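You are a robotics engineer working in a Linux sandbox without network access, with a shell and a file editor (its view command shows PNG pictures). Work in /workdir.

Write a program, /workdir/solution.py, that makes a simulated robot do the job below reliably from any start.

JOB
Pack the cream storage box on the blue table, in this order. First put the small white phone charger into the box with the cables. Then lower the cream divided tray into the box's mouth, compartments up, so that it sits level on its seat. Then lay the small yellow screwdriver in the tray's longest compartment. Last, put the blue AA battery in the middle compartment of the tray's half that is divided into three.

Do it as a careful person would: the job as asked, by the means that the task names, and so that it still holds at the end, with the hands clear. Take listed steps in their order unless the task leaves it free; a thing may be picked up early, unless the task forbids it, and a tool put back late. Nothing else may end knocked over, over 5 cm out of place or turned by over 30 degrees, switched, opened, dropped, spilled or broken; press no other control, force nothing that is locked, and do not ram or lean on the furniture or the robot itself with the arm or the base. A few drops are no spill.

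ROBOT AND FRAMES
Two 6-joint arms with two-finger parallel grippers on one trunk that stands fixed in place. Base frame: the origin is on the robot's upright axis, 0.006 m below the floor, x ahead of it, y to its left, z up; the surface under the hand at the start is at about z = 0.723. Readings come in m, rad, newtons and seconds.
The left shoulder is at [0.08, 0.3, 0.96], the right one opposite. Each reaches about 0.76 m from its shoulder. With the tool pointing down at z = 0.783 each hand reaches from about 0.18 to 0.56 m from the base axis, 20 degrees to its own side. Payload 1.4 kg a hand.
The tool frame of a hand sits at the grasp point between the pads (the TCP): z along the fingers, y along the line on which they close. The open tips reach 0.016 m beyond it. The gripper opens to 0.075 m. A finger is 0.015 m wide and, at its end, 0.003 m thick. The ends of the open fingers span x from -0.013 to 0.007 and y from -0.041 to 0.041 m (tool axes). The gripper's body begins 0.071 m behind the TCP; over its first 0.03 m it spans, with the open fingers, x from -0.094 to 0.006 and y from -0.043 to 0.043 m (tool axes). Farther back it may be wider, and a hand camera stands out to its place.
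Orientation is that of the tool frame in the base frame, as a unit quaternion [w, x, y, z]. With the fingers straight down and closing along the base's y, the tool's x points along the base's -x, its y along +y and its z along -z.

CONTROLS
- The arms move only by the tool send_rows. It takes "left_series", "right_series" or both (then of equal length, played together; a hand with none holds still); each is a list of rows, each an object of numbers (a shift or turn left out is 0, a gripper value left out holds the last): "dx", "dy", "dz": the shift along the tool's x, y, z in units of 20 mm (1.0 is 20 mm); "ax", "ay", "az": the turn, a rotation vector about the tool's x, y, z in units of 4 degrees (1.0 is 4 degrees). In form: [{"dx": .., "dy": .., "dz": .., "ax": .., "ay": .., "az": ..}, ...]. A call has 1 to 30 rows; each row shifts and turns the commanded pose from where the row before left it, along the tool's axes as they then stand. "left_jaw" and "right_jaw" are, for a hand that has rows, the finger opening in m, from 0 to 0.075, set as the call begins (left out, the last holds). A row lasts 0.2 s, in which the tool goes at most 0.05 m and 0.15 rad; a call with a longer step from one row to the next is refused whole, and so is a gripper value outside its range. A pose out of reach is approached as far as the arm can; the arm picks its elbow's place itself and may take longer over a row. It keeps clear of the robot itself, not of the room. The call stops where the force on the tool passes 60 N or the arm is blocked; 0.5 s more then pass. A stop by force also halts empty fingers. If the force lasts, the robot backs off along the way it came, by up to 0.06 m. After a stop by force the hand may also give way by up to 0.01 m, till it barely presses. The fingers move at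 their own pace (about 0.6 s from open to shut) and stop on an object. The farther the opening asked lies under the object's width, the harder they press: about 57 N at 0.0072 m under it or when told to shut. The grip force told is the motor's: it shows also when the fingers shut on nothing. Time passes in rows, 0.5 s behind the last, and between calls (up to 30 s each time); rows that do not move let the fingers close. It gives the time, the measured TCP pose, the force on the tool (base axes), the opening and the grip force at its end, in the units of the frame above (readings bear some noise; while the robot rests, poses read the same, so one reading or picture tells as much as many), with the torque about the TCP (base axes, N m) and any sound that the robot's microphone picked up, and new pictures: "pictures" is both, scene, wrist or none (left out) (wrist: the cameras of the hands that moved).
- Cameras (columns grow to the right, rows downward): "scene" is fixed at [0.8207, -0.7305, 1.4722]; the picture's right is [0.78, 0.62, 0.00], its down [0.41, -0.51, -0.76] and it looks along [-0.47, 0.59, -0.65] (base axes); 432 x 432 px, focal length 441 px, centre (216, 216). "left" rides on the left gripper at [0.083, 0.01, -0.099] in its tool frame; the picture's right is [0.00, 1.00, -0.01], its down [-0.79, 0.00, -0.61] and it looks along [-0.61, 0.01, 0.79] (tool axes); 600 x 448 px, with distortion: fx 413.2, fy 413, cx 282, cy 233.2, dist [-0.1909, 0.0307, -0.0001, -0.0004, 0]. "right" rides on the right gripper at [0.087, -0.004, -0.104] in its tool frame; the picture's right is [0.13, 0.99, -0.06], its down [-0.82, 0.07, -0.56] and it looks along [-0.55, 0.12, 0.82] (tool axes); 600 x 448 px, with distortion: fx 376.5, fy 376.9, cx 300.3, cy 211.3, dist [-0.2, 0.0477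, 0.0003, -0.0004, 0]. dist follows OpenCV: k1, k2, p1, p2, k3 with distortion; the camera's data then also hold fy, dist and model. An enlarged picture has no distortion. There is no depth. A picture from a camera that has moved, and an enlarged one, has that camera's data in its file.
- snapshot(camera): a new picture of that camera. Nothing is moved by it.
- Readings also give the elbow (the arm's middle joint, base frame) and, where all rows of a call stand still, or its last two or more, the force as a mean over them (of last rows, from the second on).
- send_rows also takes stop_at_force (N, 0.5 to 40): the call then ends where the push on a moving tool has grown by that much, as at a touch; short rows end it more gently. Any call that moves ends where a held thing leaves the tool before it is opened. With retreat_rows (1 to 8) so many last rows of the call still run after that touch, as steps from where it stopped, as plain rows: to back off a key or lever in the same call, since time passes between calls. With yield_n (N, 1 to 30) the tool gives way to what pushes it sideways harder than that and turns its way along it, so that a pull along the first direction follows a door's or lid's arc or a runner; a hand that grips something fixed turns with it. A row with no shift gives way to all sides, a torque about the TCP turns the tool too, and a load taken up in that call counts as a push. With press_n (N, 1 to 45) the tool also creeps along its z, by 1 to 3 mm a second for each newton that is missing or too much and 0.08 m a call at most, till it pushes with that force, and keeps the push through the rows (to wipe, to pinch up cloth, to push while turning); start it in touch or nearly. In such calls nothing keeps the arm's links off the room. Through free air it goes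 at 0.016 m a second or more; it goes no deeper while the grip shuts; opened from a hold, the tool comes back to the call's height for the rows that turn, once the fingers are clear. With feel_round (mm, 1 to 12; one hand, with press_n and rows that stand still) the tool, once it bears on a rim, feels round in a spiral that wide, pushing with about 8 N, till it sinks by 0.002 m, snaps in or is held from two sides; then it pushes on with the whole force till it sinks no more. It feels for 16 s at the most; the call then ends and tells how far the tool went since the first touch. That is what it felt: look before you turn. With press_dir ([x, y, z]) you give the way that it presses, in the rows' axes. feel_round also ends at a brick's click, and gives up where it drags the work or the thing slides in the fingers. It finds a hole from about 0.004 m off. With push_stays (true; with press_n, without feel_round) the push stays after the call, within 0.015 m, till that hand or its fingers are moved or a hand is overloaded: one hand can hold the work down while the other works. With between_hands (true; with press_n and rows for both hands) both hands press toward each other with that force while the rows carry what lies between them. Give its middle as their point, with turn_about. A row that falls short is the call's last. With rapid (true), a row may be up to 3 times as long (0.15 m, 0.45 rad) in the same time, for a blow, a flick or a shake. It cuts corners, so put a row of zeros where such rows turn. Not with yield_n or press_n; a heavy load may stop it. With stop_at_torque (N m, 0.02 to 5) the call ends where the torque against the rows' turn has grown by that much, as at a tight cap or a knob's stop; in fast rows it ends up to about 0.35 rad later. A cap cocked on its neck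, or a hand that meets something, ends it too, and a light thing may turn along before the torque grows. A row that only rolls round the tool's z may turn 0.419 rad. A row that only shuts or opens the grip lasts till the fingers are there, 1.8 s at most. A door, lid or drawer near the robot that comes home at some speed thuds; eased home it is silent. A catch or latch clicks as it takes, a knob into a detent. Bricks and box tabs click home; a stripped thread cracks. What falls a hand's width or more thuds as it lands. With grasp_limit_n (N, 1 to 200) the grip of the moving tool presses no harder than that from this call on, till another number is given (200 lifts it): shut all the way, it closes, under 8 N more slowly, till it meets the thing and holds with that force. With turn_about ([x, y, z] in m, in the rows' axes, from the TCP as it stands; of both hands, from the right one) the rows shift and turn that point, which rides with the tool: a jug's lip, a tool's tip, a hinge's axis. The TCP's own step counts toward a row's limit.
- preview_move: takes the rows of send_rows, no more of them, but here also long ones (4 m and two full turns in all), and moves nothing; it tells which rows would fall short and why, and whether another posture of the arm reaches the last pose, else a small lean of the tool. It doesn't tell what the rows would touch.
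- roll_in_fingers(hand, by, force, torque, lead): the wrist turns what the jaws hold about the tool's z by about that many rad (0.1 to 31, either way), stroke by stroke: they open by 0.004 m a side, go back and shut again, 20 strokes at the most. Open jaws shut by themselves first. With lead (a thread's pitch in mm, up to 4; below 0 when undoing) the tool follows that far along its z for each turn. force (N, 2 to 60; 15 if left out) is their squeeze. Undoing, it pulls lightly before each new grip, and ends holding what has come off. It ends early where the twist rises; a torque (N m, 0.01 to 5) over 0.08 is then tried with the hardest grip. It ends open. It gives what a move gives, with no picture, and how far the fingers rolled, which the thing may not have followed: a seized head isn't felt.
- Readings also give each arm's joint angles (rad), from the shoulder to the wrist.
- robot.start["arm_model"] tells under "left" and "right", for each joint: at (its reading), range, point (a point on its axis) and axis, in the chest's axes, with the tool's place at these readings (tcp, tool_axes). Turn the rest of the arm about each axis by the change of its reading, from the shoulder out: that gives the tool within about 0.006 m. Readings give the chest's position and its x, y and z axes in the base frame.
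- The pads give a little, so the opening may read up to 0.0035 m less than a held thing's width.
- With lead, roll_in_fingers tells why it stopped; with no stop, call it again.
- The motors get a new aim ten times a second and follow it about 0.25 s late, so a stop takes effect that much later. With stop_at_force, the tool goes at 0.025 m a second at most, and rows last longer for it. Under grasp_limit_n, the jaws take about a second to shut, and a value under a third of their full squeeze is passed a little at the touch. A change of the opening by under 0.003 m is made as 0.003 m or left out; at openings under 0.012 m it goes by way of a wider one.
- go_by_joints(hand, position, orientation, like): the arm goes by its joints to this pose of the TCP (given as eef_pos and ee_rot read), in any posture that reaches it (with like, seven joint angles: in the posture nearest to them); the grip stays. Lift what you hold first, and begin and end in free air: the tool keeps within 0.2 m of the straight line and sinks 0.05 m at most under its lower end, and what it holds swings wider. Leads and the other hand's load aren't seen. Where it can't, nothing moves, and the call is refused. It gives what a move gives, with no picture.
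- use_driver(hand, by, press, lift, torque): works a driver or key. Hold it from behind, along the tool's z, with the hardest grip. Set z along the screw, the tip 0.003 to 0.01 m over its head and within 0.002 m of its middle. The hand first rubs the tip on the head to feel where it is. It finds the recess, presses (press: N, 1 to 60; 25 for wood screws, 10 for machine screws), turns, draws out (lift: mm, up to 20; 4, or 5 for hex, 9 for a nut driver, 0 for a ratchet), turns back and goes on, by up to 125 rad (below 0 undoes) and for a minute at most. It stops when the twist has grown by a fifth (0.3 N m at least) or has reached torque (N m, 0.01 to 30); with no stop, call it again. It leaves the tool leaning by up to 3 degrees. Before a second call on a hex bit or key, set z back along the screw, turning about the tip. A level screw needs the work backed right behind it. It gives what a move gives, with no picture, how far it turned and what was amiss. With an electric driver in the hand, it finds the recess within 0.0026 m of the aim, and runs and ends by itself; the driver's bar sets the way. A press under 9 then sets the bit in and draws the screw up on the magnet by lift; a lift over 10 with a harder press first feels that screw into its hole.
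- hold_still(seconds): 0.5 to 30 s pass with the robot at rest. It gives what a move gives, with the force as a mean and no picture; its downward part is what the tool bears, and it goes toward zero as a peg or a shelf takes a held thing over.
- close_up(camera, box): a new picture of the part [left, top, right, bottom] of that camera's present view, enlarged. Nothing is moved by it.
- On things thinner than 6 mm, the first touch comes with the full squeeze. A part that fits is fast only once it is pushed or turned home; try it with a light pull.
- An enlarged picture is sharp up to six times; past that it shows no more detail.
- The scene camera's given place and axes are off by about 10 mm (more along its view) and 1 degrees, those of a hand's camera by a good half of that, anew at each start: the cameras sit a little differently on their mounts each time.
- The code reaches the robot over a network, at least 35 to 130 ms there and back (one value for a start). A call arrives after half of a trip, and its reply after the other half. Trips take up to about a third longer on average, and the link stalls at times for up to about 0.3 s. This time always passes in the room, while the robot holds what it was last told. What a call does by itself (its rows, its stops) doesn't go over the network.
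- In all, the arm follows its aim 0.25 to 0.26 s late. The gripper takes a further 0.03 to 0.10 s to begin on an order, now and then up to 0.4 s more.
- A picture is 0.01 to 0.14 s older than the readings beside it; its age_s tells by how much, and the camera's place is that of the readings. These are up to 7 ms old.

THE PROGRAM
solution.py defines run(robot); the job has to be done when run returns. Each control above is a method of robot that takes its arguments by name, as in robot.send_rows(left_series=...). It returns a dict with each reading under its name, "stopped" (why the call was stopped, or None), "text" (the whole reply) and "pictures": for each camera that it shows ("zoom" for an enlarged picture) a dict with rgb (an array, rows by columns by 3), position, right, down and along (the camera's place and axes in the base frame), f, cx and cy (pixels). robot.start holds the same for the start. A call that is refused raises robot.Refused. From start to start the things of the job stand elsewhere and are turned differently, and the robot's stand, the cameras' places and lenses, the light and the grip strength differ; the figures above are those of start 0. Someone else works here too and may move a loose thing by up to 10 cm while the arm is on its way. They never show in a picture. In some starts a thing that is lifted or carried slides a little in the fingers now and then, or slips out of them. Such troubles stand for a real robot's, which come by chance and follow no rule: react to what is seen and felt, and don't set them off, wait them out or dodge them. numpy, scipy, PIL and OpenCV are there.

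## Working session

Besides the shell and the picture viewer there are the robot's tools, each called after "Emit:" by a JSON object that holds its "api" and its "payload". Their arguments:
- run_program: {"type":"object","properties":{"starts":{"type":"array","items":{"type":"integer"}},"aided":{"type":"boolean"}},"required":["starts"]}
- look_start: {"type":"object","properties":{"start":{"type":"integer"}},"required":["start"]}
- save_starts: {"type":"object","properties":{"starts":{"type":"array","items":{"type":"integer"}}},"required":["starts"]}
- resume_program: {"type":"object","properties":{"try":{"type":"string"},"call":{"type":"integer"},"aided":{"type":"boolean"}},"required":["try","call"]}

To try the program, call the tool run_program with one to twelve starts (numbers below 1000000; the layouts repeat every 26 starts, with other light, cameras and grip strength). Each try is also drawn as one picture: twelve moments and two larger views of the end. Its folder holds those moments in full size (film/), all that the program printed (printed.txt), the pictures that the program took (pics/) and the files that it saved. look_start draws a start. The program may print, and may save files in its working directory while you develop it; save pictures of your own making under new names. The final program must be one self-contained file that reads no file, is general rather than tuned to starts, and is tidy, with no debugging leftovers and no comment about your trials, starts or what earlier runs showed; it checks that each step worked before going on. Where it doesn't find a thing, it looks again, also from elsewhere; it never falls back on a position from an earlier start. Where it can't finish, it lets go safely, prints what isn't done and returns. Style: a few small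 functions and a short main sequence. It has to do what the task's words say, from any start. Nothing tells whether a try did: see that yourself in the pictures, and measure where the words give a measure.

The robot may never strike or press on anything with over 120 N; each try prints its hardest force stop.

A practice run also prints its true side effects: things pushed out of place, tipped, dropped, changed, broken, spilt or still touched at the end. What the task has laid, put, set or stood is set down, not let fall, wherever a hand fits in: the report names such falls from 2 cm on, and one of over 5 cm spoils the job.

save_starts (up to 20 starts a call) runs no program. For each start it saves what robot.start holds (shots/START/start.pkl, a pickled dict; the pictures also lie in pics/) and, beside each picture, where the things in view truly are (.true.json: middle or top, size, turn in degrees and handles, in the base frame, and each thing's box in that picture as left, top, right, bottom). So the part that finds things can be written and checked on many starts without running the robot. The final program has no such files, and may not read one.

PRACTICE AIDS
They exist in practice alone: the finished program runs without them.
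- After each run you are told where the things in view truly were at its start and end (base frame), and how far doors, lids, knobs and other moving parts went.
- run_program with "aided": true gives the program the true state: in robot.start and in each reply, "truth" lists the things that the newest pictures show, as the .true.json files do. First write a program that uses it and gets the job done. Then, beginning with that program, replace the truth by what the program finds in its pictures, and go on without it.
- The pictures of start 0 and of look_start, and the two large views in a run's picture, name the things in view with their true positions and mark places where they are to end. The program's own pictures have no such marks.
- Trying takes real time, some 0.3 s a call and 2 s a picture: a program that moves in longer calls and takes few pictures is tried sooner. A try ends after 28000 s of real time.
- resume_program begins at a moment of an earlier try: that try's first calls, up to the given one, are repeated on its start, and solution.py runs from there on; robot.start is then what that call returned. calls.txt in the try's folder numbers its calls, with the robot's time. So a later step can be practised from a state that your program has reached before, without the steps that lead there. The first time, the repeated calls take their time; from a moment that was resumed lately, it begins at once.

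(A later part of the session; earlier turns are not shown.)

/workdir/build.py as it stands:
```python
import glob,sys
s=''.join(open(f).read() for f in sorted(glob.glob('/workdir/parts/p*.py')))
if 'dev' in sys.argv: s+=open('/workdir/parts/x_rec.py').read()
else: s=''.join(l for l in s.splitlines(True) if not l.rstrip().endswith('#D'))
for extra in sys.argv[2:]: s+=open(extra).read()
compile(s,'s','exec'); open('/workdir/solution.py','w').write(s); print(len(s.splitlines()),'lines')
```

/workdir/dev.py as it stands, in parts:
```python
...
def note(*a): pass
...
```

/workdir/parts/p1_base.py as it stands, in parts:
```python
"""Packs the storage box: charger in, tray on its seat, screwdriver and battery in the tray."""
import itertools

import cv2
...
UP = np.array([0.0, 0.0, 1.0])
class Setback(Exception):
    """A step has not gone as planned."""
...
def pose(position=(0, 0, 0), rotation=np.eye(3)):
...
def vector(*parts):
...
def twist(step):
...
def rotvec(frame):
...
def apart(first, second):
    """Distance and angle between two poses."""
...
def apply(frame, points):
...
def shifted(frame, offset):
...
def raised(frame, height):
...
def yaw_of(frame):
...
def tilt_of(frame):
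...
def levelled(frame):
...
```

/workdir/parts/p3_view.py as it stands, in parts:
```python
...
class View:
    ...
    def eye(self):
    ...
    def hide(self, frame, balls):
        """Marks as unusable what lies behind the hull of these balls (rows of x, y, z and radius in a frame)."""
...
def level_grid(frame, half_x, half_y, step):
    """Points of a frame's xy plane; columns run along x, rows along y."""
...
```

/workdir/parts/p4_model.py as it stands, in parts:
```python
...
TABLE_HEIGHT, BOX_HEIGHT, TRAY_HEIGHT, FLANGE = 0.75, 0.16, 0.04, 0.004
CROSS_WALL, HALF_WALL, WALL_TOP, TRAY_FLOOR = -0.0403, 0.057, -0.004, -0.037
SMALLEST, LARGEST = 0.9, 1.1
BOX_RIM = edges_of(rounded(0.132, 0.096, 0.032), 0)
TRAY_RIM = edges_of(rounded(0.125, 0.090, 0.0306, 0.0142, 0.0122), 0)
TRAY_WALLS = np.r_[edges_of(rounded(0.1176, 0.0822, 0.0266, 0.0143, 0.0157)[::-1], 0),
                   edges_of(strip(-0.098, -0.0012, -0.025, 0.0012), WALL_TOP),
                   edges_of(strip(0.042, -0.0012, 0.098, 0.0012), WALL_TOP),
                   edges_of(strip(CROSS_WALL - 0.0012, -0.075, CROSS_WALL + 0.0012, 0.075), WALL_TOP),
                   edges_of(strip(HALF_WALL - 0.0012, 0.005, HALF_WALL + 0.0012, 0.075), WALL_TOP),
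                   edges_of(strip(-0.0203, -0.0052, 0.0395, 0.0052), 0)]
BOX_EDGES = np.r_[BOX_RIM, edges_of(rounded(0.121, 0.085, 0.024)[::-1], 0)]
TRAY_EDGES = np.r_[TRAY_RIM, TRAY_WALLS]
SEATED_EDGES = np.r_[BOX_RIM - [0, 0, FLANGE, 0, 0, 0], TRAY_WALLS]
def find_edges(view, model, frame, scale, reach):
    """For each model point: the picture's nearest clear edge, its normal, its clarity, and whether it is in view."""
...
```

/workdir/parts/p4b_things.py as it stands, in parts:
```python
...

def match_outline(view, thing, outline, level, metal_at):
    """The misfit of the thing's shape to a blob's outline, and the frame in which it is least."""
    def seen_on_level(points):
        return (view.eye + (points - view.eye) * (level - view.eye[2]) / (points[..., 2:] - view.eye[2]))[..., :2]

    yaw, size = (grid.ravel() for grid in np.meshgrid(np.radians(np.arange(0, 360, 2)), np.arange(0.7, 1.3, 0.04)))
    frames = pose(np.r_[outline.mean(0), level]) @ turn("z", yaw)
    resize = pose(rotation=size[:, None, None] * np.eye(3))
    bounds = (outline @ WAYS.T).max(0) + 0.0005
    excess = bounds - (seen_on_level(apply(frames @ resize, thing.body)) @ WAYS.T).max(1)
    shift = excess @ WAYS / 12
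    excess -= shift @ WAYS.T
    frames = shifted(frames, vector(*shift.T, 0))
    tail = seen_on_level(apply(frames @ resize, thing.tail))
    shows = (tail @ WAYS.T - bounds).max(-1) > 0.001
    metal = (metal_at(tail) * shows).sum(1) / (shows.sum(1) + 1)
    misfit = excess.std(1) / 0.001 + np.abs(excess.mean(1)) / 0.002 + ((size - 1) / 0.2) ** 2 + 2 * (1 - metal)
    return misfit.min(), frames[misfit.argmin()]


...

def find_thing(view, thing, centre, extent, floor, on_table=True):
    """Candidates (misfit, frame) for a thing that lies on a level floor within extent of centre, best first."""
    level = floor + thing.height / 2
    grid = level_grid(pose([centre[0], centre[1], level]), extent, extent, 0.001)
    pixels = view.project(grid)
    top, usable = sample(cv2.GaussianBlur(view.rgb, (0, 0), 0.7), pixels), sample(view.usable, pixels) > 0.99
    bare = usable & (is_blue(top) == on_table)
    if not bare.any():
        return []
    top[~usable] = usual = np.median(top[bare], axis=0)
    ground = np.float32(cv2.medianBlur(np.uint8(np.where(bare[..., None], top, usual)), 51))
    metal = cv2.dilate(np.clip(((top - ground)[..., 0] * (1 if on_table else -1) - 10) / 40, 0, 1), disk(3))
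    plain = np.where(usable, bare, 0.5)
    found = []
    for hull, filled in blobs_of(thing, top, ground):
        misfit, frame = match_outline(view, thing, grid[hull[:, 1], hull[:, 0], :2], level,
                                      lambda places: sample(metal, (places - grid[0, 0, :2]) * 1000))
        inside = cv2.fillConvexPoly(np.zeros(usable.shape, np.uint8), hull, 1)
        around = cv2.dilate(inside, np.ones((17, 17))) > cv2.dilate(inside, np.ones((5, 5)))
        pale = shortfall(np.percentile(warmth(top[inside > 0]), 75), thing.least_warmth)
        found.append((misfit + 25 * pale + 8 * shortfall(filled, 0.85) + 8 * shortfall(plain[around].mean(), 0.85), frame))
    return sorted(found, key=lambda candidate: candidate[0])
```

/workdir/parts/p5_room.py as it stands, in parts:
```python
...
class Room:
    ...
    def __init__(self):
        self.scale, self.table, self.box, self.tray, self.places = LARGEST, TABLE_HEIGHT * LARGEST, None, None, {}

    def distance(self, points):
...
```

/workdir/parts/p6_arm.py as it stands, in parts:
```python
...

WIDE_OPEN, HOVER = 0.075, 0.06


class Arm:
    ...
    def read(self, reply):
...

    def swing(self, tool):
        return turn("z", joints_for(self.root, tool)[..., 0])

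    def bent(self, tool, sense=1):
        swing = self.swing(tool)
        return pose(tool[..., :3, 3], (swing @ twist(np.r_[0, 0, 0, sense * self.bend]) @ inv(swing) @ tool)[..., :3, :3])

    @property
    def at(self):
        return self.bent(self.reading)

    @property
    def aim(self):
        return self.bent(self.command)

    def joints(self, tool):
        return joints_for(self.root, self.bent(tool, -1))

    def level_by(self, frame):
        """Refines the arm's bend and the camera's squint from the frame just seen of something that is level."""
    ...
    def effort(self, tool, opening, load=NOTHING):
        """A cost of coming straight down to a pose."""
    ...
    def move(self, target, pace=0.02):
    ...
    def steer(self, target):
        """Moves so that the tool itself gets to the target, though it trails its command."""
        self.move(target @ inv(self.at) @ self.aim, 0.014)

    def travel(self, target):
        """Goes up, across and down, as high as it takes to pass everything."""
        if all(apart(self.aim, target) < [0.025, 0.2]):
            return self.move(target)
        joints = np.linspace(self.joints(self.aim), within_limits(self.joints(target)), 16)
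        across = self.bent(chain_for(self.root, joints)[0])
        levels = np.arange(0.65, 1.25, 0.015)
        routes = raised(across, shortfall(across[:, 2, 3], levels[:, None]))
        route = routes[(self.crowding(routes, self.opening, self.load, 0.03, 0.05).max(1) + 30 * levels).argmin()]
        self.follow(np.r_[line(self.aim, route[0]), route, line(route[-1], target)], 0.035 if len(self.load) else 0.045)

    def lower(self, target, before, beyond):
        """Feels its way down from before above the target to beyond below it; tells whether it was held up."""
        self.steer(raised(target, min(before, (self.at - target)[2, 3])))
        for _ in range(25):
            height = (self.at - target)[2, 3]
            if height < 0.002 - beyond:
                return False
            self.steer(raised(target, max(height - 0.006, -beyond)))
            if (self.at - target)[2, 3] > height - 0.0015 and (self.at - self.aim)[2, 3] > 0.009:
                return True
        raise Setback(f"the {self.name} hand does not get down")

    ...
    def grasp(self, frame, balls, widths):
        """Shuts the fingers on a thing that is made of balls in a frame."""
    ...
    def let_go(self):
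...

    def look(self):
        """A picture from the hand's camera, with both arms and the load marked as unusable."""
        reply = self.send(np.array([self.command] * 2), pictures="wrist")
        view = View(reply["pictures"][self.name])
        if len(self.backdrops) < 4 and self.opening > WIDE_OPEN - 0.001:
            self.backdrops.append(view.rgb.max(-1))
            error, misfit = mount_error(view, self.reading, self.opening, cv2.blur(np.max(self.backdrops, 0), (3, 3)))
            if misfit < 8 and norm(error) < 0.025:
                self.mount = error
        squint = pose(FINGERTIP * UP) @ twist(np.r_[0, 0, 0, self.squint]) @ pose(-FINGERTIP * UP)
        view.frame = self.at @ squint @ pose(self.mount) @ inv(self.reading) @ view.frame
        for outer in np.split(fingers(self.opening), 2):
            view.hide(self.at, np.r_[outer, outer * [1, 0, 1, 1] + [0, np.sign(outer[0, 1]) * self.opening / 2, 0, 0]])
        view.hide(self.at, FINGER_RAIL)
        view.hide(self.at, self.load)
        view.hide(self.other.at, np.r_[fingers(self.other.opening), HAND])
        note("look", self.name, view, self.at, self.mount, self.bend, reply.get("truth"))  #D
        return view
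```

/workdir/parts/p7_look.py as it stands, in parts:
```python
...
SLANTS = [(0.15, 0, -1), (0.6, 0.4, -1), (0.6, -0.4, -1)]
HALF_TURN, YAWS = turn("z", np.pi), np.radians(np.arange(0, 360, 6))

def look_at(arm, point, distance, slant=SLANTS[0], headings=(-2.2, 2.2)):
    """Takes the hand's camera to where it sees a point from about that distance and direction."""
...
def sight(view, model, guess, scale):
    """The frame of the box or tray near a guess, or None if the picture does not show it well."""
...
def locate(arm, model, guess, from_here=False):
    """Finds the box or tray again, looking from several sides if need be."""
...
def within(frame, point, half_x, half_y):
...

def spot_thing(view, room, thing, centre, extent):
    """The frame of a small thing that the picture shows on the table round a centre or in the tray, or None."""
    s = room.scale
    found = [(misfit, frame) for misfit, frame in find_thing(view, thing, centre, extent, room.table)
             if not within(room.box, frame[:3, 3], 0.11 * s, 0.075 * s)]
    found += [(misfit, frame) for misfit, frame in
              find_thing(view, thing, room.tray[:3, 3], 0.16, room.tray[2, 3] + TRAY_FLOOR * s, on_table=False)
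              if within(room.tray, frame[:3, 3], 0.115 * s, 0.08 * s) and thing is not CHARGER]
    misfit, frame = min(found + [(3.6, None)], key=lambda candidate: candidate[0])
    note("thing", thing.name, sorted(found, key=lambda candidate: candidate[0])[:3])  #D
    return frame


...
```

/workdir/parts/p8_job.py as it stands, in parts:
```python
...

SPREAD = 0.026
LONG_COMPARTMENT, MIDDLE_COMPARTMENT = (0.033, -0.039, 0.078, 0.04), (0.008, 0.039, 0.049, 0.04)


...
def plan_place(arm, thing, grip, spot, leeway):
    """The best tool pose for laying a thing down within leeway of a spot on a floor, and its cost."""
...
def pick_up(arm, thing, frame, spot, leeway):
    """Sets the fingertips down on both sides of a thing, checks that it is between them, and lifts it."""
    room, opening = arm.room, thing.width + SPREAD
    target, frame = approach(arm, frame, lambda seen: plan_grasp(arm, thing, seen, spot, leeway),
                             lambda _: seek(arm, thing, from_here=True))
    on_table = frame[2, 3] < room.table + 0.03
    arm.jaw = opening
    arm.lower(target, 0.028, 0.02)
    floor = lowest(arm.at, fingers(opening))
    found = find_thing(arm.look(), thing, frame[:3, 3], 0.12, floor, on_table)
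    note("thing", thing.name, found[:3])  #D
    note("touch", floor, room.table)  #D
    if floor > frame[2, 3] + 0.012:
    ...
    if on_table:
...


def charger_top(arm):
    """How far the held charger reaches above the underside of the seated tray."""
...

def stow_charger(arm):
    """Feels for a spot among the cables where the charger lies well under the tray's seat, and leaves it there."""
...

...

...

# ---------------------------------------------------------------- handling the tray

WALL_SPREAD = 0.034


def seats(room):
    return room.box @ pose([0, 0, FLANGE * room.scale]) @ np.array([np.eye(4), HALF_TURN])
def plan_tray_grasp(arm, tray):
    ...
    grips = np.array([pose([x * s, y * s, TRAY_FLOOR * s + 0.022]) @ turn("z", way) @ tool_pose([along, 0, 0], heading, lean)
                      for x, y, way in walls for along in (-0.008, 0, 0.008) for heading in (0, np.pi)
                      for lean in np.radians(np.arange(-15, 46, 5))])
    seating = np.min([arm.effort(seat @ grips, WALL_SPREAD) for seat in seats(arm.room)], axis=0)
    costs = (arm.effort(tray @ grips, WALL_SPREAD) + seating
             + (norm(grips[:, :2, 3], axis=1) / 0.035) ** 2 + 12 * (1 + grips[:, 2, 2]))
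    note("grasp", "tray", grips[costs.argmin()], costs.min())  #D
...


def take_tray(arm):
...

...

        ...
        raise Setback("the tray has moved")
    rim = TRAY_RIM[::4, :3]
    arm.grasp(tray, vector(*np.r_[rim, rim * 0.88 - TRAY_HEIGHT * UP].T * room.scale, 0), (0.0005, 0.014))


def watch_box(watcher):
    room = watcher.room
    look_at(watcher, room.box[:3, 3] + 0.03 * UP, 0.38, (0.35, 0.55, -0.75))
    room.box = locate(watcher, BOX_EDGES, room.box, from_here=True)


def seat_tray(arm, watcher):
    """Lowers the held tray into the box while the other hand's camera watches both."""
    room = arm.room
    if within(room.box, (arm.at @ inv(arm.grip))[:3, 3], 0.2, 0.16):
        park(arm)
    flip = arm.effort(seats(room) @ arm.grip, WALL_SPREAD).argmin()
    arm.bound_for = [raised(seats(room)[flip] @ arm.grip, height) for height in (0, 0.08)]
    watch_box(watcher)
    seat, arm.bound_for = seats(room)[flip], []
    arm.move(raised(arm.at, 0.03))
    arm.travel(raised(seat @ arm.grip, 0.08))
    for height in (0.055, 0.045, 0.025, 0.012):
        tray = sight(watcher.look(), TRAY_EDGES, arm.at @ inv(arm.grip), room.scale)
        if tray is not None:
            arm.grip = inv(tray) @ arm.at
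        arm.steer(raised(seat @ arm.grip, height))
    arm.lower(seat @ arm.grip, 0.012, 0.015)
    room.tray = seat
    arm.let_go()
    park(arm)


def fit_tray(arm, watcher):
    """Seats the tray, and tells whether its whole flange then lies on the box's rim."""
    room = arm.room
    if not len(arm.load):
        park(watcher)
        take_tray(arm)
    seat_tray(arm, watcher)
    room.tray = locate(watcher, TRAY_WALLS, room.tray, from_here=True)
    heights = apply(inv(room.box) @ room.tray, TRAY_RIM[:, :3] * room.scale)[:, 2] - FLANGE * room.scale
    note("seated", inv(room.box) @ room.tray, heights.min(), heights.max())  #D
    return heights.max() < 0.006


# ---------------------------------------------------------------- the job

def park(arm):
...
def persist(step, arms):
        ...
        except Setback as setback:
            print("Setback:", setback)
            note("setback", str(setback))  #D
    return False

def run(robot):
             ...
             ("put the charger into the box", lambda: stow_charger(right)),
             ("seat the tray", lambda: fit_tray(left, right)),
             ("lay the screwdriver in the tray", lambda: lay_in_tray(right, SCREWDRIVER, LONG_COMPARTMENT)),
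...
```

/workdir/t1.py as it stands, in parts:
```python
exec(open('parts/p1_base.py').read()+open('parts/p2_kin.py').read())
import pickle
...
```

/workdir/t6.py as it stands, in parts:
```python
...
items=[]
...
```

View /workdir/v/a.png

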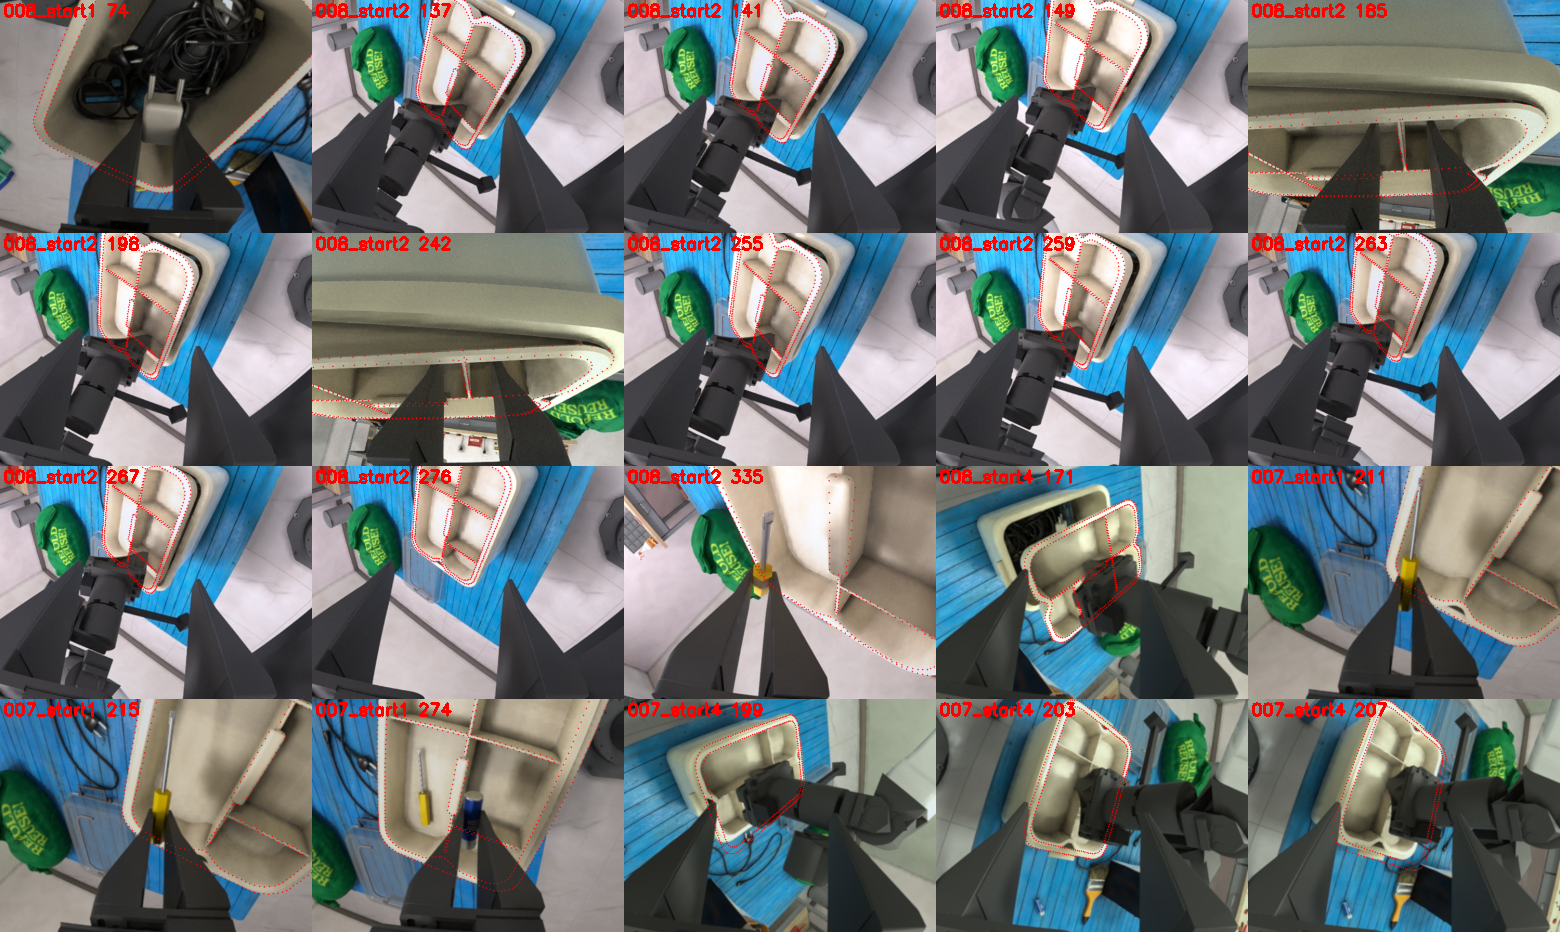

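```bash
cd /workdir && python - <<'EOF'
def edit(p,*pairs):
    s=open(p).read()
    for a,b in pairs:
        assert s.count(a)==1,(p,a,s.count(a))
        s=s.replace(a,b)
    open(p,'w').write(s)
def between(p,a,b,new):
    s=open(p).read(); i=s.index(a); j=s.index(b,i) if b else len(s)
    open(p,'w').write(s[:i]+new+s[j:])
open('ed.py','w').write('''def edit(p,*pairs):
    p='/workdir/parts/'+p; s=open(p).read()
    for a,b in pairs:
        assert s.count(a)==1,(p,a,s.count(a))
        s=s.replace(a,b)
    open(p,'w').write(s)
def between(p,a,b,new):
    p='/workdir/parts/'+p; s=open(p).read(); i=s.index(a); j=s.index(b,i) if b else len(s)
    open(p,'w').write(s[:i]+new+s[j:])
''')
edit('parts/p6_arm.py',
('''        self.move(target @ inv(self.at) @ self.aim, 0.014)''',
'''        lead = np.clip(np.r_[(self.aim - self.at)[:3, 3], rotvec(inv(self.at) @ self.aim)], -MOST_LEAD, MOST_LEAD)
        self.move(shifted(target, lead[:3]) @ twist(np.r_[0, 0, 0, lead[3:]]), 0.014)'''),
('WIDE_OPEN, HOVER = 0.075, 0.06\n','WIDE_OPEN, HOVER = 0.075, 0.06\nMOST_LEAD = np.array([0.009, 0.009, 0.018, 0.05, 0.05, 0.05])\n'),
('''            if (self.at - target)[2, 3] > height - 0.0015 and (self.at - self.aim)[2, 3] > 0.009:
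''','''            stuck = (self.at - target)[2, 3] > height - 0.0015
            if (self.at - self.aim)[2, 3] > (0.009 if stuck else 0.018):
'''),
('''as high as it takes to pass everything."""
''','''as high as it takes to pass everything."""
        self.bound_for = []
'''))
edit('parts/p4b_things.py',
('def match_outline(view, thing, outline, level, metal_at):','def match_outline(view, thing, outline, level, metal_at, likely_yaw):'),
('''    return misfit.min(), frames[misfit.argmin()]''','''    best = np.argmin(misfit + 0.6 * (np.cos(yaw - likely_yaw) < 0))
    return misfit[best], frames[best]'''),
('''def find_thing(view, thing, centre, extent, floor, on_table=True):
    """Candidates (misfit, frame) for a thing that lies on a level floor within extent of centre, best first."""
    level = floor + thing.height / 2
    grid = level_grid(pose([centre[0], centre[1], level]), extent, extent, 0.001)''',
'''def find_thing(view, thing, centre, extent, likely_yaw, on_table):
    """Candidates (misfit, frame) for a thing that lies on a level floor within extent of centre, best first."""
    level = centre[2] + thing.height / 2
    grid = level_grid(pose([centre[0], centre[1], level]), extent, extent, 0.001)'''),
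('''(places - grid[0, 0, :2]) * 1000))''','''(places - grid[0, 0, :2]) * 1000), likely_yaw)'''))
EOF
cat t6.py
```

```text
from dev import *
items=[]
for s in range(40):
    d,T=shot(s); items.append((f's{s}',d['pictures']['right'],T))
for st in (0,1,4,10):
    T=shot(st)[1]
    for tag,r in pickle.load(open(f'runs/004_start{st}/log.pkl','rb')):
        if tag.startswith(('right_s','right_h')): items.append((f'{st}{tag[5:11]}',r['pictures']['right'],T))
ims=[];lab=[];fims=[];good={};false=[]
for tag,p,T in items:
    v=View(p); tz=T['divided tray']['foot_top_z'][0]
    v.usable=1-cv2.dilate(cv2.morphologyEx(((v.rgb.max(2)<95)&(np.ptp(v.rgb,axis=2)<40)).astype(np.float32)*(np.arange(448)>150)[:,None].astype(np.float32),cv2.MORPH_OPEN,np.ones((7,7))),np.ones((5,5)))
    for th,n in ((CHARGER,'phone charger'),(SCREWDRIVER,'small screwdriver'),(BATTERY,'aa battery')):
        t=T[n]; c=np.array(t['centre'])
        vis=sample(v.usable,v.project(c+np.c_[WAYS*.04,np.zeros(24)])).min()>.9
        f=find_thing(v,th,[.48,-.33],.32,tz)
        ok=[(m,F) for m,F in f if norm(F[:2,3]-c[:2])<.06]
        false+=[(round(m,1),tag,th.name[0]) for m,F in f if norm(F[:2,3]-c[:2])>=.06 and m<4.5]
        for m,F in f:
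            if norm(F[:2,3]-c[:2])>=.06 and m<4.5:
                im=cv2.copyMakeBorder(draw(v,[(apply(F,th.points),(0,0,255))],k=1),80,80,80,80,0); u,w=(v.project(F[:3,3])).astype(int)
                fims.append((m,f'{tag} {th.name[0]} {m:.1f}',im[w:w+160,u:u+160]))
        e=np.degrees(wrap(yaw_of(ok[0][1])-np.radians(t['yaw']+180*(th is not SCREWDRIVER)))) if ok else 999
        if vis:
            good.setdefault(th.name,[]).append(f'{tag}:{ok[0][0]:.1f}/{e:.0f}' if ok else f'{tag}:MISS')
            if not ok or abs(e)>10 or ok[0][0]>3:
                im=draw(v,[(apply(ok[0][1],th.points),(0,0,255))] if ok else [],k=2); u,w=(v.project(c)*2).astype(int)
                ims.append(im[max(w-120,0):w+120,max(u-120,0):u+120]); lab.append(tag)
for k in good: print(k,' '.join(good[k]))
fims.sort(key=lambda a:a[0]); print(len(fims))
if fims: mont([f[2] for f in fims[:30]],'v/b.png',10,1,[f[1] for f in fims[:30]])
if ims: mont(ims[:21],'v/a.png',7,1,lab)
```

```bash
cd /workdir
python - <<'EOF'
from ed import *
edit('p6_arm.py',
('''    def look(self):
''','''    def look(self, correction=np.eye(4)):
'''),
('''        view.hide(self.other.at,''','''        view.frame = correction @ view.frame
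        view.hide(self.other.at,'''),
('''    def joints(self, tool):''','''    @property
    def load_at(self):
        return self.at @ inv(self.grip)

    def joints(self, tool):'''))
edit('p5_room.py',('''        self.scale, self.table, self.box, self.tray, self.places = LARGEST, TABLE_HEIGHT * LARGEST, None, None, {}
''','''        self.scale, self.table, self.setbacks = LARGEST, TABLE_HEIGHT * LARGEST, 0
        self.box, self.tray, self.places = None, None, {}
'''))
between('p7_look.py','def spot_thing(',None,'''def spot_thing(view, room, thing, centre):
    """The frame of a small thing that the picture shows on the table round a centre, or where it belongs, or None."""
    s, yaw = room.scale, yaw_of(room.places.get(thing, np.eye(4)))
    found = [(misfit, frame) for misfit, frame in find_thing(view, thing, np.r_[centre[:2], room.table], 0.3, yaw, True)
             if not within(room.box, frame[:3, 3], 0.11 * s, 0.075 * s)]
    if thing in room.places:
        floor = room.box[:3, 3] + (CABLES if thing is CHARGER else FLANGE + TRAY_FLOOR) * s * UP
        found += [(misfit - 2.5, frame) for misfit, frame in find_thing(view, thing, floor, 0.16, yaw, False)
                  if within(room.box, frame[:3, 3], 0.11 * s, 0.08 * s)]
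    note("thing", thing.name, sorted(found, key=lambda candidate: candidate[0])[:3])  #D
    return min(found + [(3.6, None)], key=lambda candidate: candidate[0])[1]


def seek(arm, thing, from_here=False):
    """Finds a small thing: where it was last, else anywhere on this arm's side of the table, or in the box."""
    room = arm.room
    spots = [room.places[thing][:3, 3]] if thing in room.places else []
    spots += [np.r_[spot, room.table] for spot in TABLE_SPOTS] + [room.box[:3, 3]]
    views = ((look_at(arm, spot, 0.33, slant), spot) for slant in SLANTS[:2] for spot in spots)
    for view, spot in itertools.chain([(arm.look(), spots[0])] if from_here else [], views):
        frames = {each: spot_thing(view, room, each, spot)
                  for each in (CHARGER, SCREWDRIVER, BATTERY) if each is thing or each not in room.places}
        room.places.update({each: frame for each, frame in frames.items() if frame is not None})
        if frames[thing] is not None:
            return frames[thing]
    raise Setback(f"the {thing.name} is not in sight")


def approach(arm, frame, plan, find, height=HOVER):
    """Hovers over the pose planned for a thing, until a fresh look shows that the thing has stayed put."""
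    target = plan(frame)
    arm.travel(raised(target, height))
    for _ in range(5):
        seen = find(frame)
        moved = apart(frame, seen)
        target, frame = plan(seen) if any(moved > [0.025, 0.25]) else seen @ inv(frame) @ target, seen
        arm.travel(raised(target, height))
        if all(moved < [0.012, 0.12]):
            return target, frame
    raise Setback("it does not stay in one place")
''')
edit('p7_look.py',("HALF_TURN, YAWS =","TABLE_SPOTS = [(0.45, -0.33), (0.6, -0.25), (0.35, -0.2), (0.4, -0.52)]\nHALF_TURN, YAWS ="))
edit('p4_model.py',("CROSS_WALL, HALF_WALL, WALL_TOP, TRAY_FLOOR = -0.0403, 0.057, -0.004, -0.037","CROSS_WALL, HALF_WALL, WALL_TOP, TRAY_FLOOR, CABLES = -0.0403, 0.057, -0.004, -0.037, -0.08"))
edit('p8_job.py',('''    found = find_thing(arm.look(), thing, frame[:3, 3], 0.12, floor, on_table)''','''    found = find_thing(arm.look(), thing, np.r_[frame[:2, 3], floor], 0.12, yaw_of(frame), on_table)'''))
between('p8_job.py','def stow_charger(','# ---------------------------------------------------------------- handling the tray','''def feel_for_hollow(arm, plan):
    """Lowers the held charger here and there among the cables, until it rests well under the tray's seat."""
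    tried = []
    for spot in HOLLOWS + [None]:
        target = plan(arm.room.box @ pose([*spot, 0])) if spot else min(tried, key=lambda trial: trial[0])[1]
        arm.travel(raised(target, 0.08))
        touched = arm.lower(target, 0.04, 0.035)
        tried.append((charger_top(arm) if touched else 0, target))
        note("probe", spot, touched, charger_top(arm))  #D
        if tried[-1][0] < -0.012 or not spot:
            return
        arm.move(raised(target, 0.08))


def stow_charger(arm):
    """Tells whether the charger lies in the box; if it does not, lays it there."""
    room = arm.room
    cables = pose(CABLES * room.scale * UP)

    def find_box(guess):
        room.box = levelled(locate(arm, BOX_EDGES, guess, from_here=True))
        return room.box

    def plan(box):
        return plan_place(arm, CHARGER, arm.grip, box @ cables, 0.03)[0]

    if not len(arm.load):
        frame = seek(arm, CHARGER)
        if frame[2, 3] > room.table + 0.04:
            return True
        pick_up(arm, CHARGER, frame, room.box @ cables, 0.04)
    approach(arm, room.box, plan, find_box, 0.13)
    feel_for_hollow(arm, plan)
    room.places[CHARGER] = arm.load_at
    arm.let_go()
    return False


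def lay_in_tray(arm, thing, compartment):
    """Tells whether the thing lies in its compartment; if it does not, lays it there."""
    room, s = arm.room, arm.room.scale
    x, y, half_x, half_y = np.multiply(compartment, s)
    floor = pose([x, y, TRAY_FLOOR * s])

    def find_tray(guess):
        room.tray = levelled(locate(arm, SEATED_EDGES, guess, from_here=True))
        room.box = raised(room.tray, -FLANGE * s)
        return room.tray

    def plan(tray):
        return plan_place(arm, thing, arm.grip, tray @ floor, 0.02)[0]

    if not len(arm.load):
        frame = seek(arm, thing)
        if within(room.tray @ floor, frame[:3, 3], half_x, half_y):
            return True
        pick_up(arm, thing, frame, room.tray @ floor, 0.02)
    arm.lower(approach(arm, room.tray, plan, find_tray, 0.085)[0], 0.04, 0.016)
    room.places[thing] = arm.load_at
    arm.let_go()
    return False


''')
edit('p8_job.py',("SPREAD = 0.026\n","SPREAD = 0.026\nHOLLOWS = [(0.025, 0.02), (-0.025, -0.02), (0.025, -0.02), (-0.025, 0.02), (0, 0), (0.055, 0), (-0.055, 0)]\n"),
("rim * 0.88 - TRAY_HEIGHT * UP].T * room.scale, 0)","rim * 0.88 - TRAY_HEIGHT * UP].T * room.scale, 0.03)"))
between('p8_job.py','def watch_box(','# ---------------------------------------------------------------- the job','''def watch_box(watcher):
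    """Takes a hand to a place from which to watch the box; gives the correction that makes its pictures true to it."""
    room = watcher.room
    look_at(watcher, room.box[:3, 3] + 0.06 * UP, 0.38, WATCH_SLANTS[room.setbacks % len(WATCH_SLANTS)])
    seen = locate(watcher, BOX_EDGES, room.box, from_here=True)
    room.box = raised(levelled(seen), room.table + BOX_HEIGHT * room.scale - seen[2, 3])
    return room.box @ inv(seen)


def line_up(arm, look, seat, height):
    """Brings the held tray to a height over its seat; tells how far off to the side it was last seen."""
    room, astray = arm.room, None
    for _ in range(5):
        arm.steer(raised(seat @ arm.grip, height))
        view = look()
        tray = sight(view, TRAY_EDGES, arm.load_at, room.scale)
        if tray is None:
            break
        view.hide(tray, vector(*TRAY_HULL.T * room.scale, 0.003))
        _, _, clarity, seen = find_edges(view, BOX_RIM, room.box, room.scale, 0.002)
        arm.grip = inv(tray) @ arm.at
        astray = norm((apply(inv(seat) @ tray, TRAY_HULL) - TRAY_HULL)[:, :2], axis=1).max()
        note("lined", height, inv(seat) @ tray, astray, clarity[seen].sum() / max(seen.sum(), 1), seen.mean())  #D
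        if seen.mean() > 0.2 and clarity[seen].mean() < 0.0:
            raise Setback("the box has moved")
        if astray < max(0.004, height - 0.045) and tilt_of(tray) < 0.045:
            break
    return astray


def seat_tray(arm, watcher):
    """Lowers the tray into the box while the other hand's camera watches; tells whether it then lies on the rim."""
    room = arm.room
    if not len(arm.load):
        park(watcher)
        take_tray(arm)
    if within(room.box, arm.load_at[:3, 3], 0.15, 0.12):
        park(arm)
    flip = arm.effort(seats(room) @ arm.grip, WALL_SPREAD).argmin()
    arm.bound_for = [raised(seats(room)[flip] @ arm.grip, height) for height in (0, 0.11)]
    look = functools.partial(watcher.look, watch_box(watcher))
    seat = seats(room)[flip]
    arm.travel(raised(seat @ arm.grip, 0.11))
    for height, allowed in ((0.1, 0.1), (0.06, 0.03), (0.045, 0.015)):
        if (line_up(arm, look, seat, height) or 1) > allowed:
            raise Setback("the tray does not line up with the box")
    line_up(arm, look, seat, 0.022)
    arm.lower(seat @ arm.grip, 0.015, 0.015)
    room.tray = seat
    arm.let_go()
    park(arm)
    tray = sight(look(), TRAY_WALLS, seat, room.scale)
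    if tray is None:
        return False
    room.tray = tray
    gaps = apply(inv(seat) @ tray, TRAY_RIM[:, :3] * room.scale)[:, 2]
    note("seated", inv(seat) @ tray, gaps.min(), gaps.max())  #D
    return gaps.max() < 0.006


''')
edit('p8_job.py',("WALL_SPREAD = 0.034\n","WALL_SPREAD = 0.034\nTRAY_HULL = np.r_[TRAY_RIM[::4, :3], TRAY_RIM[::4, :3] * 0.86 - TRAY_HEIGHT * UP]\nWATCH_SLANTS = [(0.35, 0.55, -0.75), (0.1, 0.65, -0.75), (0.5, 0.35, -0.75)]\n"),
('''    rim = TRAY_RIM[::4, :3]
    arm.grasp(tray, vector(*np.r_[rim, rim * 0.88 - TRAY_HEIGHT * UP].T * room.scale, 0.03), (0.0005, 0.014))''','''    arm.grasp(tray, vector(*TRAY_HULL.T * room.scale, 0.03), (0.0005, 0.014))'''),
("fit_tray(left, right)","seat_tray(left, right)"))
edit('p1_base.py',("import itertools\n","import functools\nimport itertools\n"))
EOF
sed -i 's/f=find_thing(v,th,\[.48,-.33\],.32,tz)/f=find_thing(v,th,[.48,-.33,tz],.32,0,True)/' t6.py; python t6.py | cut -c1-900
```

```text
battery s3:1.1/-3 s4:1.3/1 s11:2.1/-6 s13:1.5/-2 s14:1.6/3 s17:1.2/-3 s21:1.4/-4 s24:1.3/-1 s26:2.5/4 s27:1.8/-6 s29:1.1/-3 s30:1.0/-1 s33:2.3/-3 s38:2.3/-4 0_s0:2.5/0 0_h_cha:2.1/0 0_h_bat:1.3/2 1_s0:1.6/-6 1_s1:1.6/-4 1_h_scr:1.7/-4 4_s0:1.5/-1 4_h_bat:1.4/-1 10_s0:1.1/0
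charger s6:1.4/0 s7:1.0/-2 s11:1.3/-4 s13:1.2/2 s14:0.9/5 s17:1.0/-2 s20:1.0/1 s32:1.4/2 s37:1.4/-2 s38:5.4/179 s39:1.2/0 0_s0:1.6/4 0_h_cha:1.4/4 1_s0:1.5/-3 1_h_cha:1.2/-3 4_s0:1.3/0 4_h_cha:1.2/-2 10_s0:0.8/-2
screwdriver s6:1.0/2 s7:1.8/-4 s9:3.0/-3 s10:0.6/-2 s13:0.7/-2 s14:0.8/4 s15:0.6/-3 s16:1.0/1 s18:0.9/-2 s19:0.7/-1 s20:1.4/1 s21:1.2/-2 s24:1.2/-3 s32:1.0/2 s33:0.9/-4 s35:2.5/-5 s36:1.3/-2 s39:1.0/-2 0_s0:1.2/1 0_s1:0.9/1 0_h_scr:0.8/1 0_h_bat:1.5/-1 1_s0:1.5/-4 1_h_scr:1.1/-4 4_s0:1.5/-3 4_h_bat:1.2/-3 10_s0:1.1/-2 10_h_cha:0.9/-2
18
```

View /workdir/v/b.png

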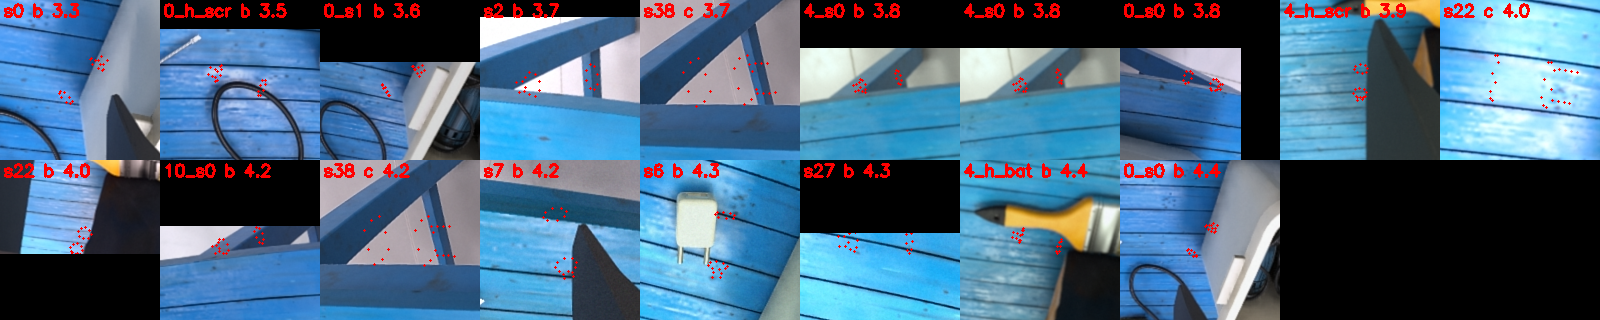

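```bash
cd /workdir && python - <<'EOF'
from ed import *
edit('p8_job.py',
('''for x, y, way in walls for along in (-0.008, 0, 0.008) for heading in (0, np.pi)''','''for x, y, way in walls for along in np.linspace(-0.014, 0.014, 5) for heading in (0, np.pi)'''),
('''    costs = (arm.effort(tray @ grips, WALL_SPREAD) + seating
             + (norm(grips[:, :2, 3], axis=1) / 0.035) ** 2 + 12 * (1 + grips[:, 2, 2]))''',
'''    across = inv(grips)[:, 1, 3]
    imbalance = (norm(grips[:, :2, 3], axis=1) ** 2 - 0.6 * across ** 2) / 0.025 ** 2
    costs = arm.effort(tray @ grips, WALL_SPREAD) + seating + imbalance + 12 * (1 + grips[:, 2, 2])'''),
('''    for _ in range(5):
        try:''','''    for _ in range(7):
        try:'''),
('''            print("Setback:", setback)
''','''            arms[0].room.setbacks += 1
            print("Setback:", setback)
'''))
EOF
python build.py dev
```

```text
1153 lines
```

Emit:
{"api": "run_program", "payload": {"starts": [2,7,3,5], "aided": true}}

```text
start 2: the program ran to its end; ended at 321 s after 182 calls; force stops 0; side effects: none; picture: runs/009_start2/film.png
truly, at the start (base frame, m): phone charger middle [0.466, -0.246, 0.788], turned -121.0 degrees; divided tray middle [0.446, 0.303, 0.797], turned 19.0 degrees; tray seat in the storage box's mouth top [0.52, 0.004, 0.904], turned 180.0 degrees; small screwdriver middle [0.619, -0.388, 0.783], turned -174.0 degrees; long tray compartment top [0.491, 0.274, 0.78], turned 19.0 degrees; aa battery middle [0.551, -0.219, 0.784], turned -5.0 degrees; middle tray compartment top [0.44, 0.344, 0.78], turned 19.0 degrees; blower cord middle [0.503, -0.08, 0.857]; black audio cable middle [0.554, 0.097, 0.852]; laptop power adapter middle [0.488,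 0.059, 0.86], turned 89.0 degrees; hot air blower middle [0.519, -0.076, 0.844], turned -176.0 degrees; thin cable jack middle [0.516, 0.057, 0.85], turned 6.0 degrees; router power adapter middle [0.5, 0.046, 0.829], turned -89.0 degrees; blower plug middle [0.473, -0.028, 0.846], turned -35.0 degrees; coiled black cable middle [0.546, 0.018, 0.861]; storage box middle [0.52, 0.004, 0.859], turned 180.0 degrees
truly, at the end (base frame, m): divided tray middle [0.521, 0.006, 0.925], turned 90.0 degrees; tray seat in the storage box's mouth top [0.52, 0.004, 0.904], turned 180.0 degrees; small screwdriver middle [0.571, 0.032, 0.913], turned -118.0 degrees; long tray compartment top [0.563, 0.04, 0.907], turned 90.0 degrees; aa battery middle [0.469, 0.017, 0.914], turned -16.0 degrees
truly, parts that move: blower switch slides from 0 (shut) to 9 (open) mm: -0 at the start, -0 to -0 on the way, -0 at the end; left lid latch turns from 0 (shut) to 100 (open) degrees: 0.1 at the start, 0.1 to 0.1 on the way, 0.1 at the end; lid carry handle turns from 0 (shut) to 180 (open) degrees: -0 at the start, -0 to -0 on the way, -0 at the end
The box is packed.
cpu 38 looks 37

start 7: the program ran to its end; ended at 385 s after 215 calls; force stops 0; side effects: none; picture: runs/009_start7/film.png
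truly, at the start (base frame, m): phone charger middle [0.477, -0.112, 0.797], turned -50.0 degrees; divided tray middle [0.59, 0.389, 0.806], turned -72.0 degrees; tray seat in the storage box's mouth top [0.638, 0.06, 0.915], turned -2.0 degrees; small screwdriver middle [0.551, -0.313, 0.791], turned 144.0 degrees; long tray compartment top [0.561, 0.343, 0.788], turned -72.0 degrees; aa battery middle [0.625, -0.297, 0.793], turned -89.0 degrees; middle tray compartment top [0.632, 0.394, 0.788], turned -72.0 degrees; blower cord middle [0.658, 0.147, 0.868]; coiled cable jack middle [0.573, 0.047, 0.872], turned 15.0 degrees; coiled black cable middle [0.611, 0.047, 0.871]; grey cable middle [0.593, -0.03, 0.853]; black audio cable middle [0.601, -0.033, 0.861]; storage box middle [0.638, 0.06, 0.869], turned -2.0 degrees; thin black cable middle [0.606, 0.03, 0.859]; monitor power adapter middle [0.592, 0.021, 0.838], turned 90.0 degrees; first audio cable jack middle [0.61, 0.016, 0.869], turned -63.0 degrees
truly, at the end (base frame, m): divided tray middle [0.637, 0.061, 0.936], turned -92.0 degrees; small screwdriver middle [0.599, 0.029, 0.924], turned 124.0 degrees; long tray compartment top [0.594, 0.028, 0.918], turned -92.0 degrees; aa battery middle [0.693, 0.044, 0.926], turned -65.0 degrees; middle tray compartment top [0.678, 0.051, 0.918], turned -92.0 degrees
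truly, parts that move: blower switch slides from 0 (shut) to 9 (open) mm: -0 at the start, -0 to -0 on the way, -0 at the end; left lid latch turns from 0 (shut) to 100 (open) degrees: 0.2 at the start, 0.2 to 0.2 on the way, 0.2 at the end; lid carry handle turns from 0 (shut) to 180 (open) degrees: -0 at the start, -0 to -0 on the way, -0 at the end
The box is packed.
cpu 38 looks 33

start 3: the program ran to its end; ended at 311 s after 172 calls; force stops 0; side effects: none; picture: runs/009_start3/film.png
truly, at the start (base frame, m): phone charger middle [0.344, -0.296, 0.717], turned 112.0 degrees; divided tray middle [0.484, 0.315, 0.726], turned 159.0 degrees; tray seat in the storage box's mouth top [0.508, -0.041, 0.822], turned -6.0 degrees; small screwdriver middle [0.544, -0.393, 0.713], turned 123.0 degrees; long tray compartment top [0.469, 0.361, 0.71], turned 159.0 degrees; aa battery middle [0.489, -0.296, 0.714], turned -97.0 degrees; middle tray compartment top [0.464, 0.283, 0.71], turned 159.0 degrees; coiled cable USB plug middle [0.436, -0.119, 0.776], turned -172.0 degrees; black audio cable middle [0.468, -0.121, 0.775]; grey cable middle [0.46, -0.117, 0.768]; grey cable USB plug middle [0.489, -0.117, 0.779], turned -93.0 degrees; first audio cable jack middle [0.479, -0.078, 0.782], turned -67.0 degrees; laptop power adapter middle [0.531, -0.093, 0.782], turned -97.0 degrees; monitor power adapter middle [0.463, -0.072, 0.754], turned 85.0 degrees; thin black cable middle [0.477, -0.066, 0.772]; coiled cable jack middle [0.449, -0.047, 0.784], turned 11.0 degrees
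truly, at the end (base frame, m): divided tray middle [0.508, -0.039, 0.841], turned 84.0 degrees; tray seat in the storage box's mouth top [0.508, -0.041, 0.822], turned -6.0 degrees; small screwdriver middle [0.559, -0.003, 0.831], turned 101.0 degrees; long tray compartment top [0.549, -0.012, 0.825], turned 84.0 degrees; aa battery middle [0.463, -0.03, 0.832], turned 132.0 degrees; middle tray compartment top [0.472, -0.027, 0.825], turned 84.0 degrees
truly, parts that move: blower switch slides from 0 (shut) to 8 (open) mm: -0 at the start, -0 to -0 on the way, -0 at the end; left lid latch turns from 0 (shut) to 100 (open) degrees: 0 at the start, 0 to 0 on the way, 0 at the end; lid carry handle turns from 0 (shut) to 180 (open) degrees: -0 at the start, -0 to -0 on the way, -0 at the end; right lid latch turns from 0 (shut) to 100 (open) degrees: 91.7 at the start, 91.7 to 91.7 on the way, 91.7 at the end
The box is packed.
cpu 34 looks 31

start 5: the program ran to its end; ended at 390 s after 240 calls; force stops 0; side effects: none; picture: runs/009_start5/film.png
truly, at the start (base frame, m): phone charger middle [0.532, -0.37, 0.802], turned -160.0 degrees; divided tray middle [0.458, 0.28, 0.811], turned 14.0 degrees; tray seat in the storage box's mouth top [0.511, -0.022, 0.921], turned -11.0 degrees; small screwdriver middle [0.604, -0.346, 0.796], turned 101.0 degrees; long tray compartment top [0.502, 0.247, 0.793], turned 14.0 degrees; aa battery middle [0.525, -0.229, 0.798], turned -24.0 degrees; middle tray compartment top [0.456, 0.324, 0.793], turned 14.0 degrees; hot air blower middle [0.528, 0.059, 0.859], turned -6.0 degrees; blower cord middle [0.544, 0.062, 0.873]; modem middle [0.506, 0.016, 0.811], turned 79.0 degrees; coiled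 cable jack middle [0.444, -0.024, 0.877], turned 7.0 degrees; coiled black cable middle [0.481, -0.031, 0.877]; storage box middle [0.511, -0.022, 0.875], turned -11.0 degrees; storage box lid middle [0.743, 0.341, 0.817], turned -85.0 degrees; thin black cable middle [0.474, -0.048, 0.864]; monitor power adapter middle [0.458, -0.054, 0.844], turned 81.0 degrees
truly, at the end (base frame, m): divided tray middle [0.511, -0.021, 0.943], turned 79.0 degrees; tray seat in the storage box's mouth top [0.511, -0.022, 0.921], turned -11.0 degrees; small screwdriver middle [0.567, 0.006, 0.931], turned 111.0 degrees; long tray compartment top [0.559, 0.005, 0.925], turned 79.0 degrees; aa battery middle [0.468, 0.002, 0.933], turned -47.0 degrees
truly, parts that move: blower switch slides from 0 (shut) to 10 (open) mm: -0 at the start, -0 to -0 on the way, -0 at the end; lid carry handle turns from 0 (shut) to 180 (open) degrees: -0 at the start, -0 to -0 on the way, -0 at the end; right lid latch turns from 0 (shut) to 100 (open) degrees: 86.5 at the start, 86.5 to 86.5 on the way, 86.5 at the end; left lid latch turns from 0 (shut) to 100 (open) degrees: 0 at the start, 0 to 0 on the way, 0 at the end
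Setback: it slipped out of the fingers
Setback: the battery is not between the fingers
Setback: the battery is not between the fingers
Setback: the battery is not between the fingers
The box is packed.
cpu 41 looks 44
```

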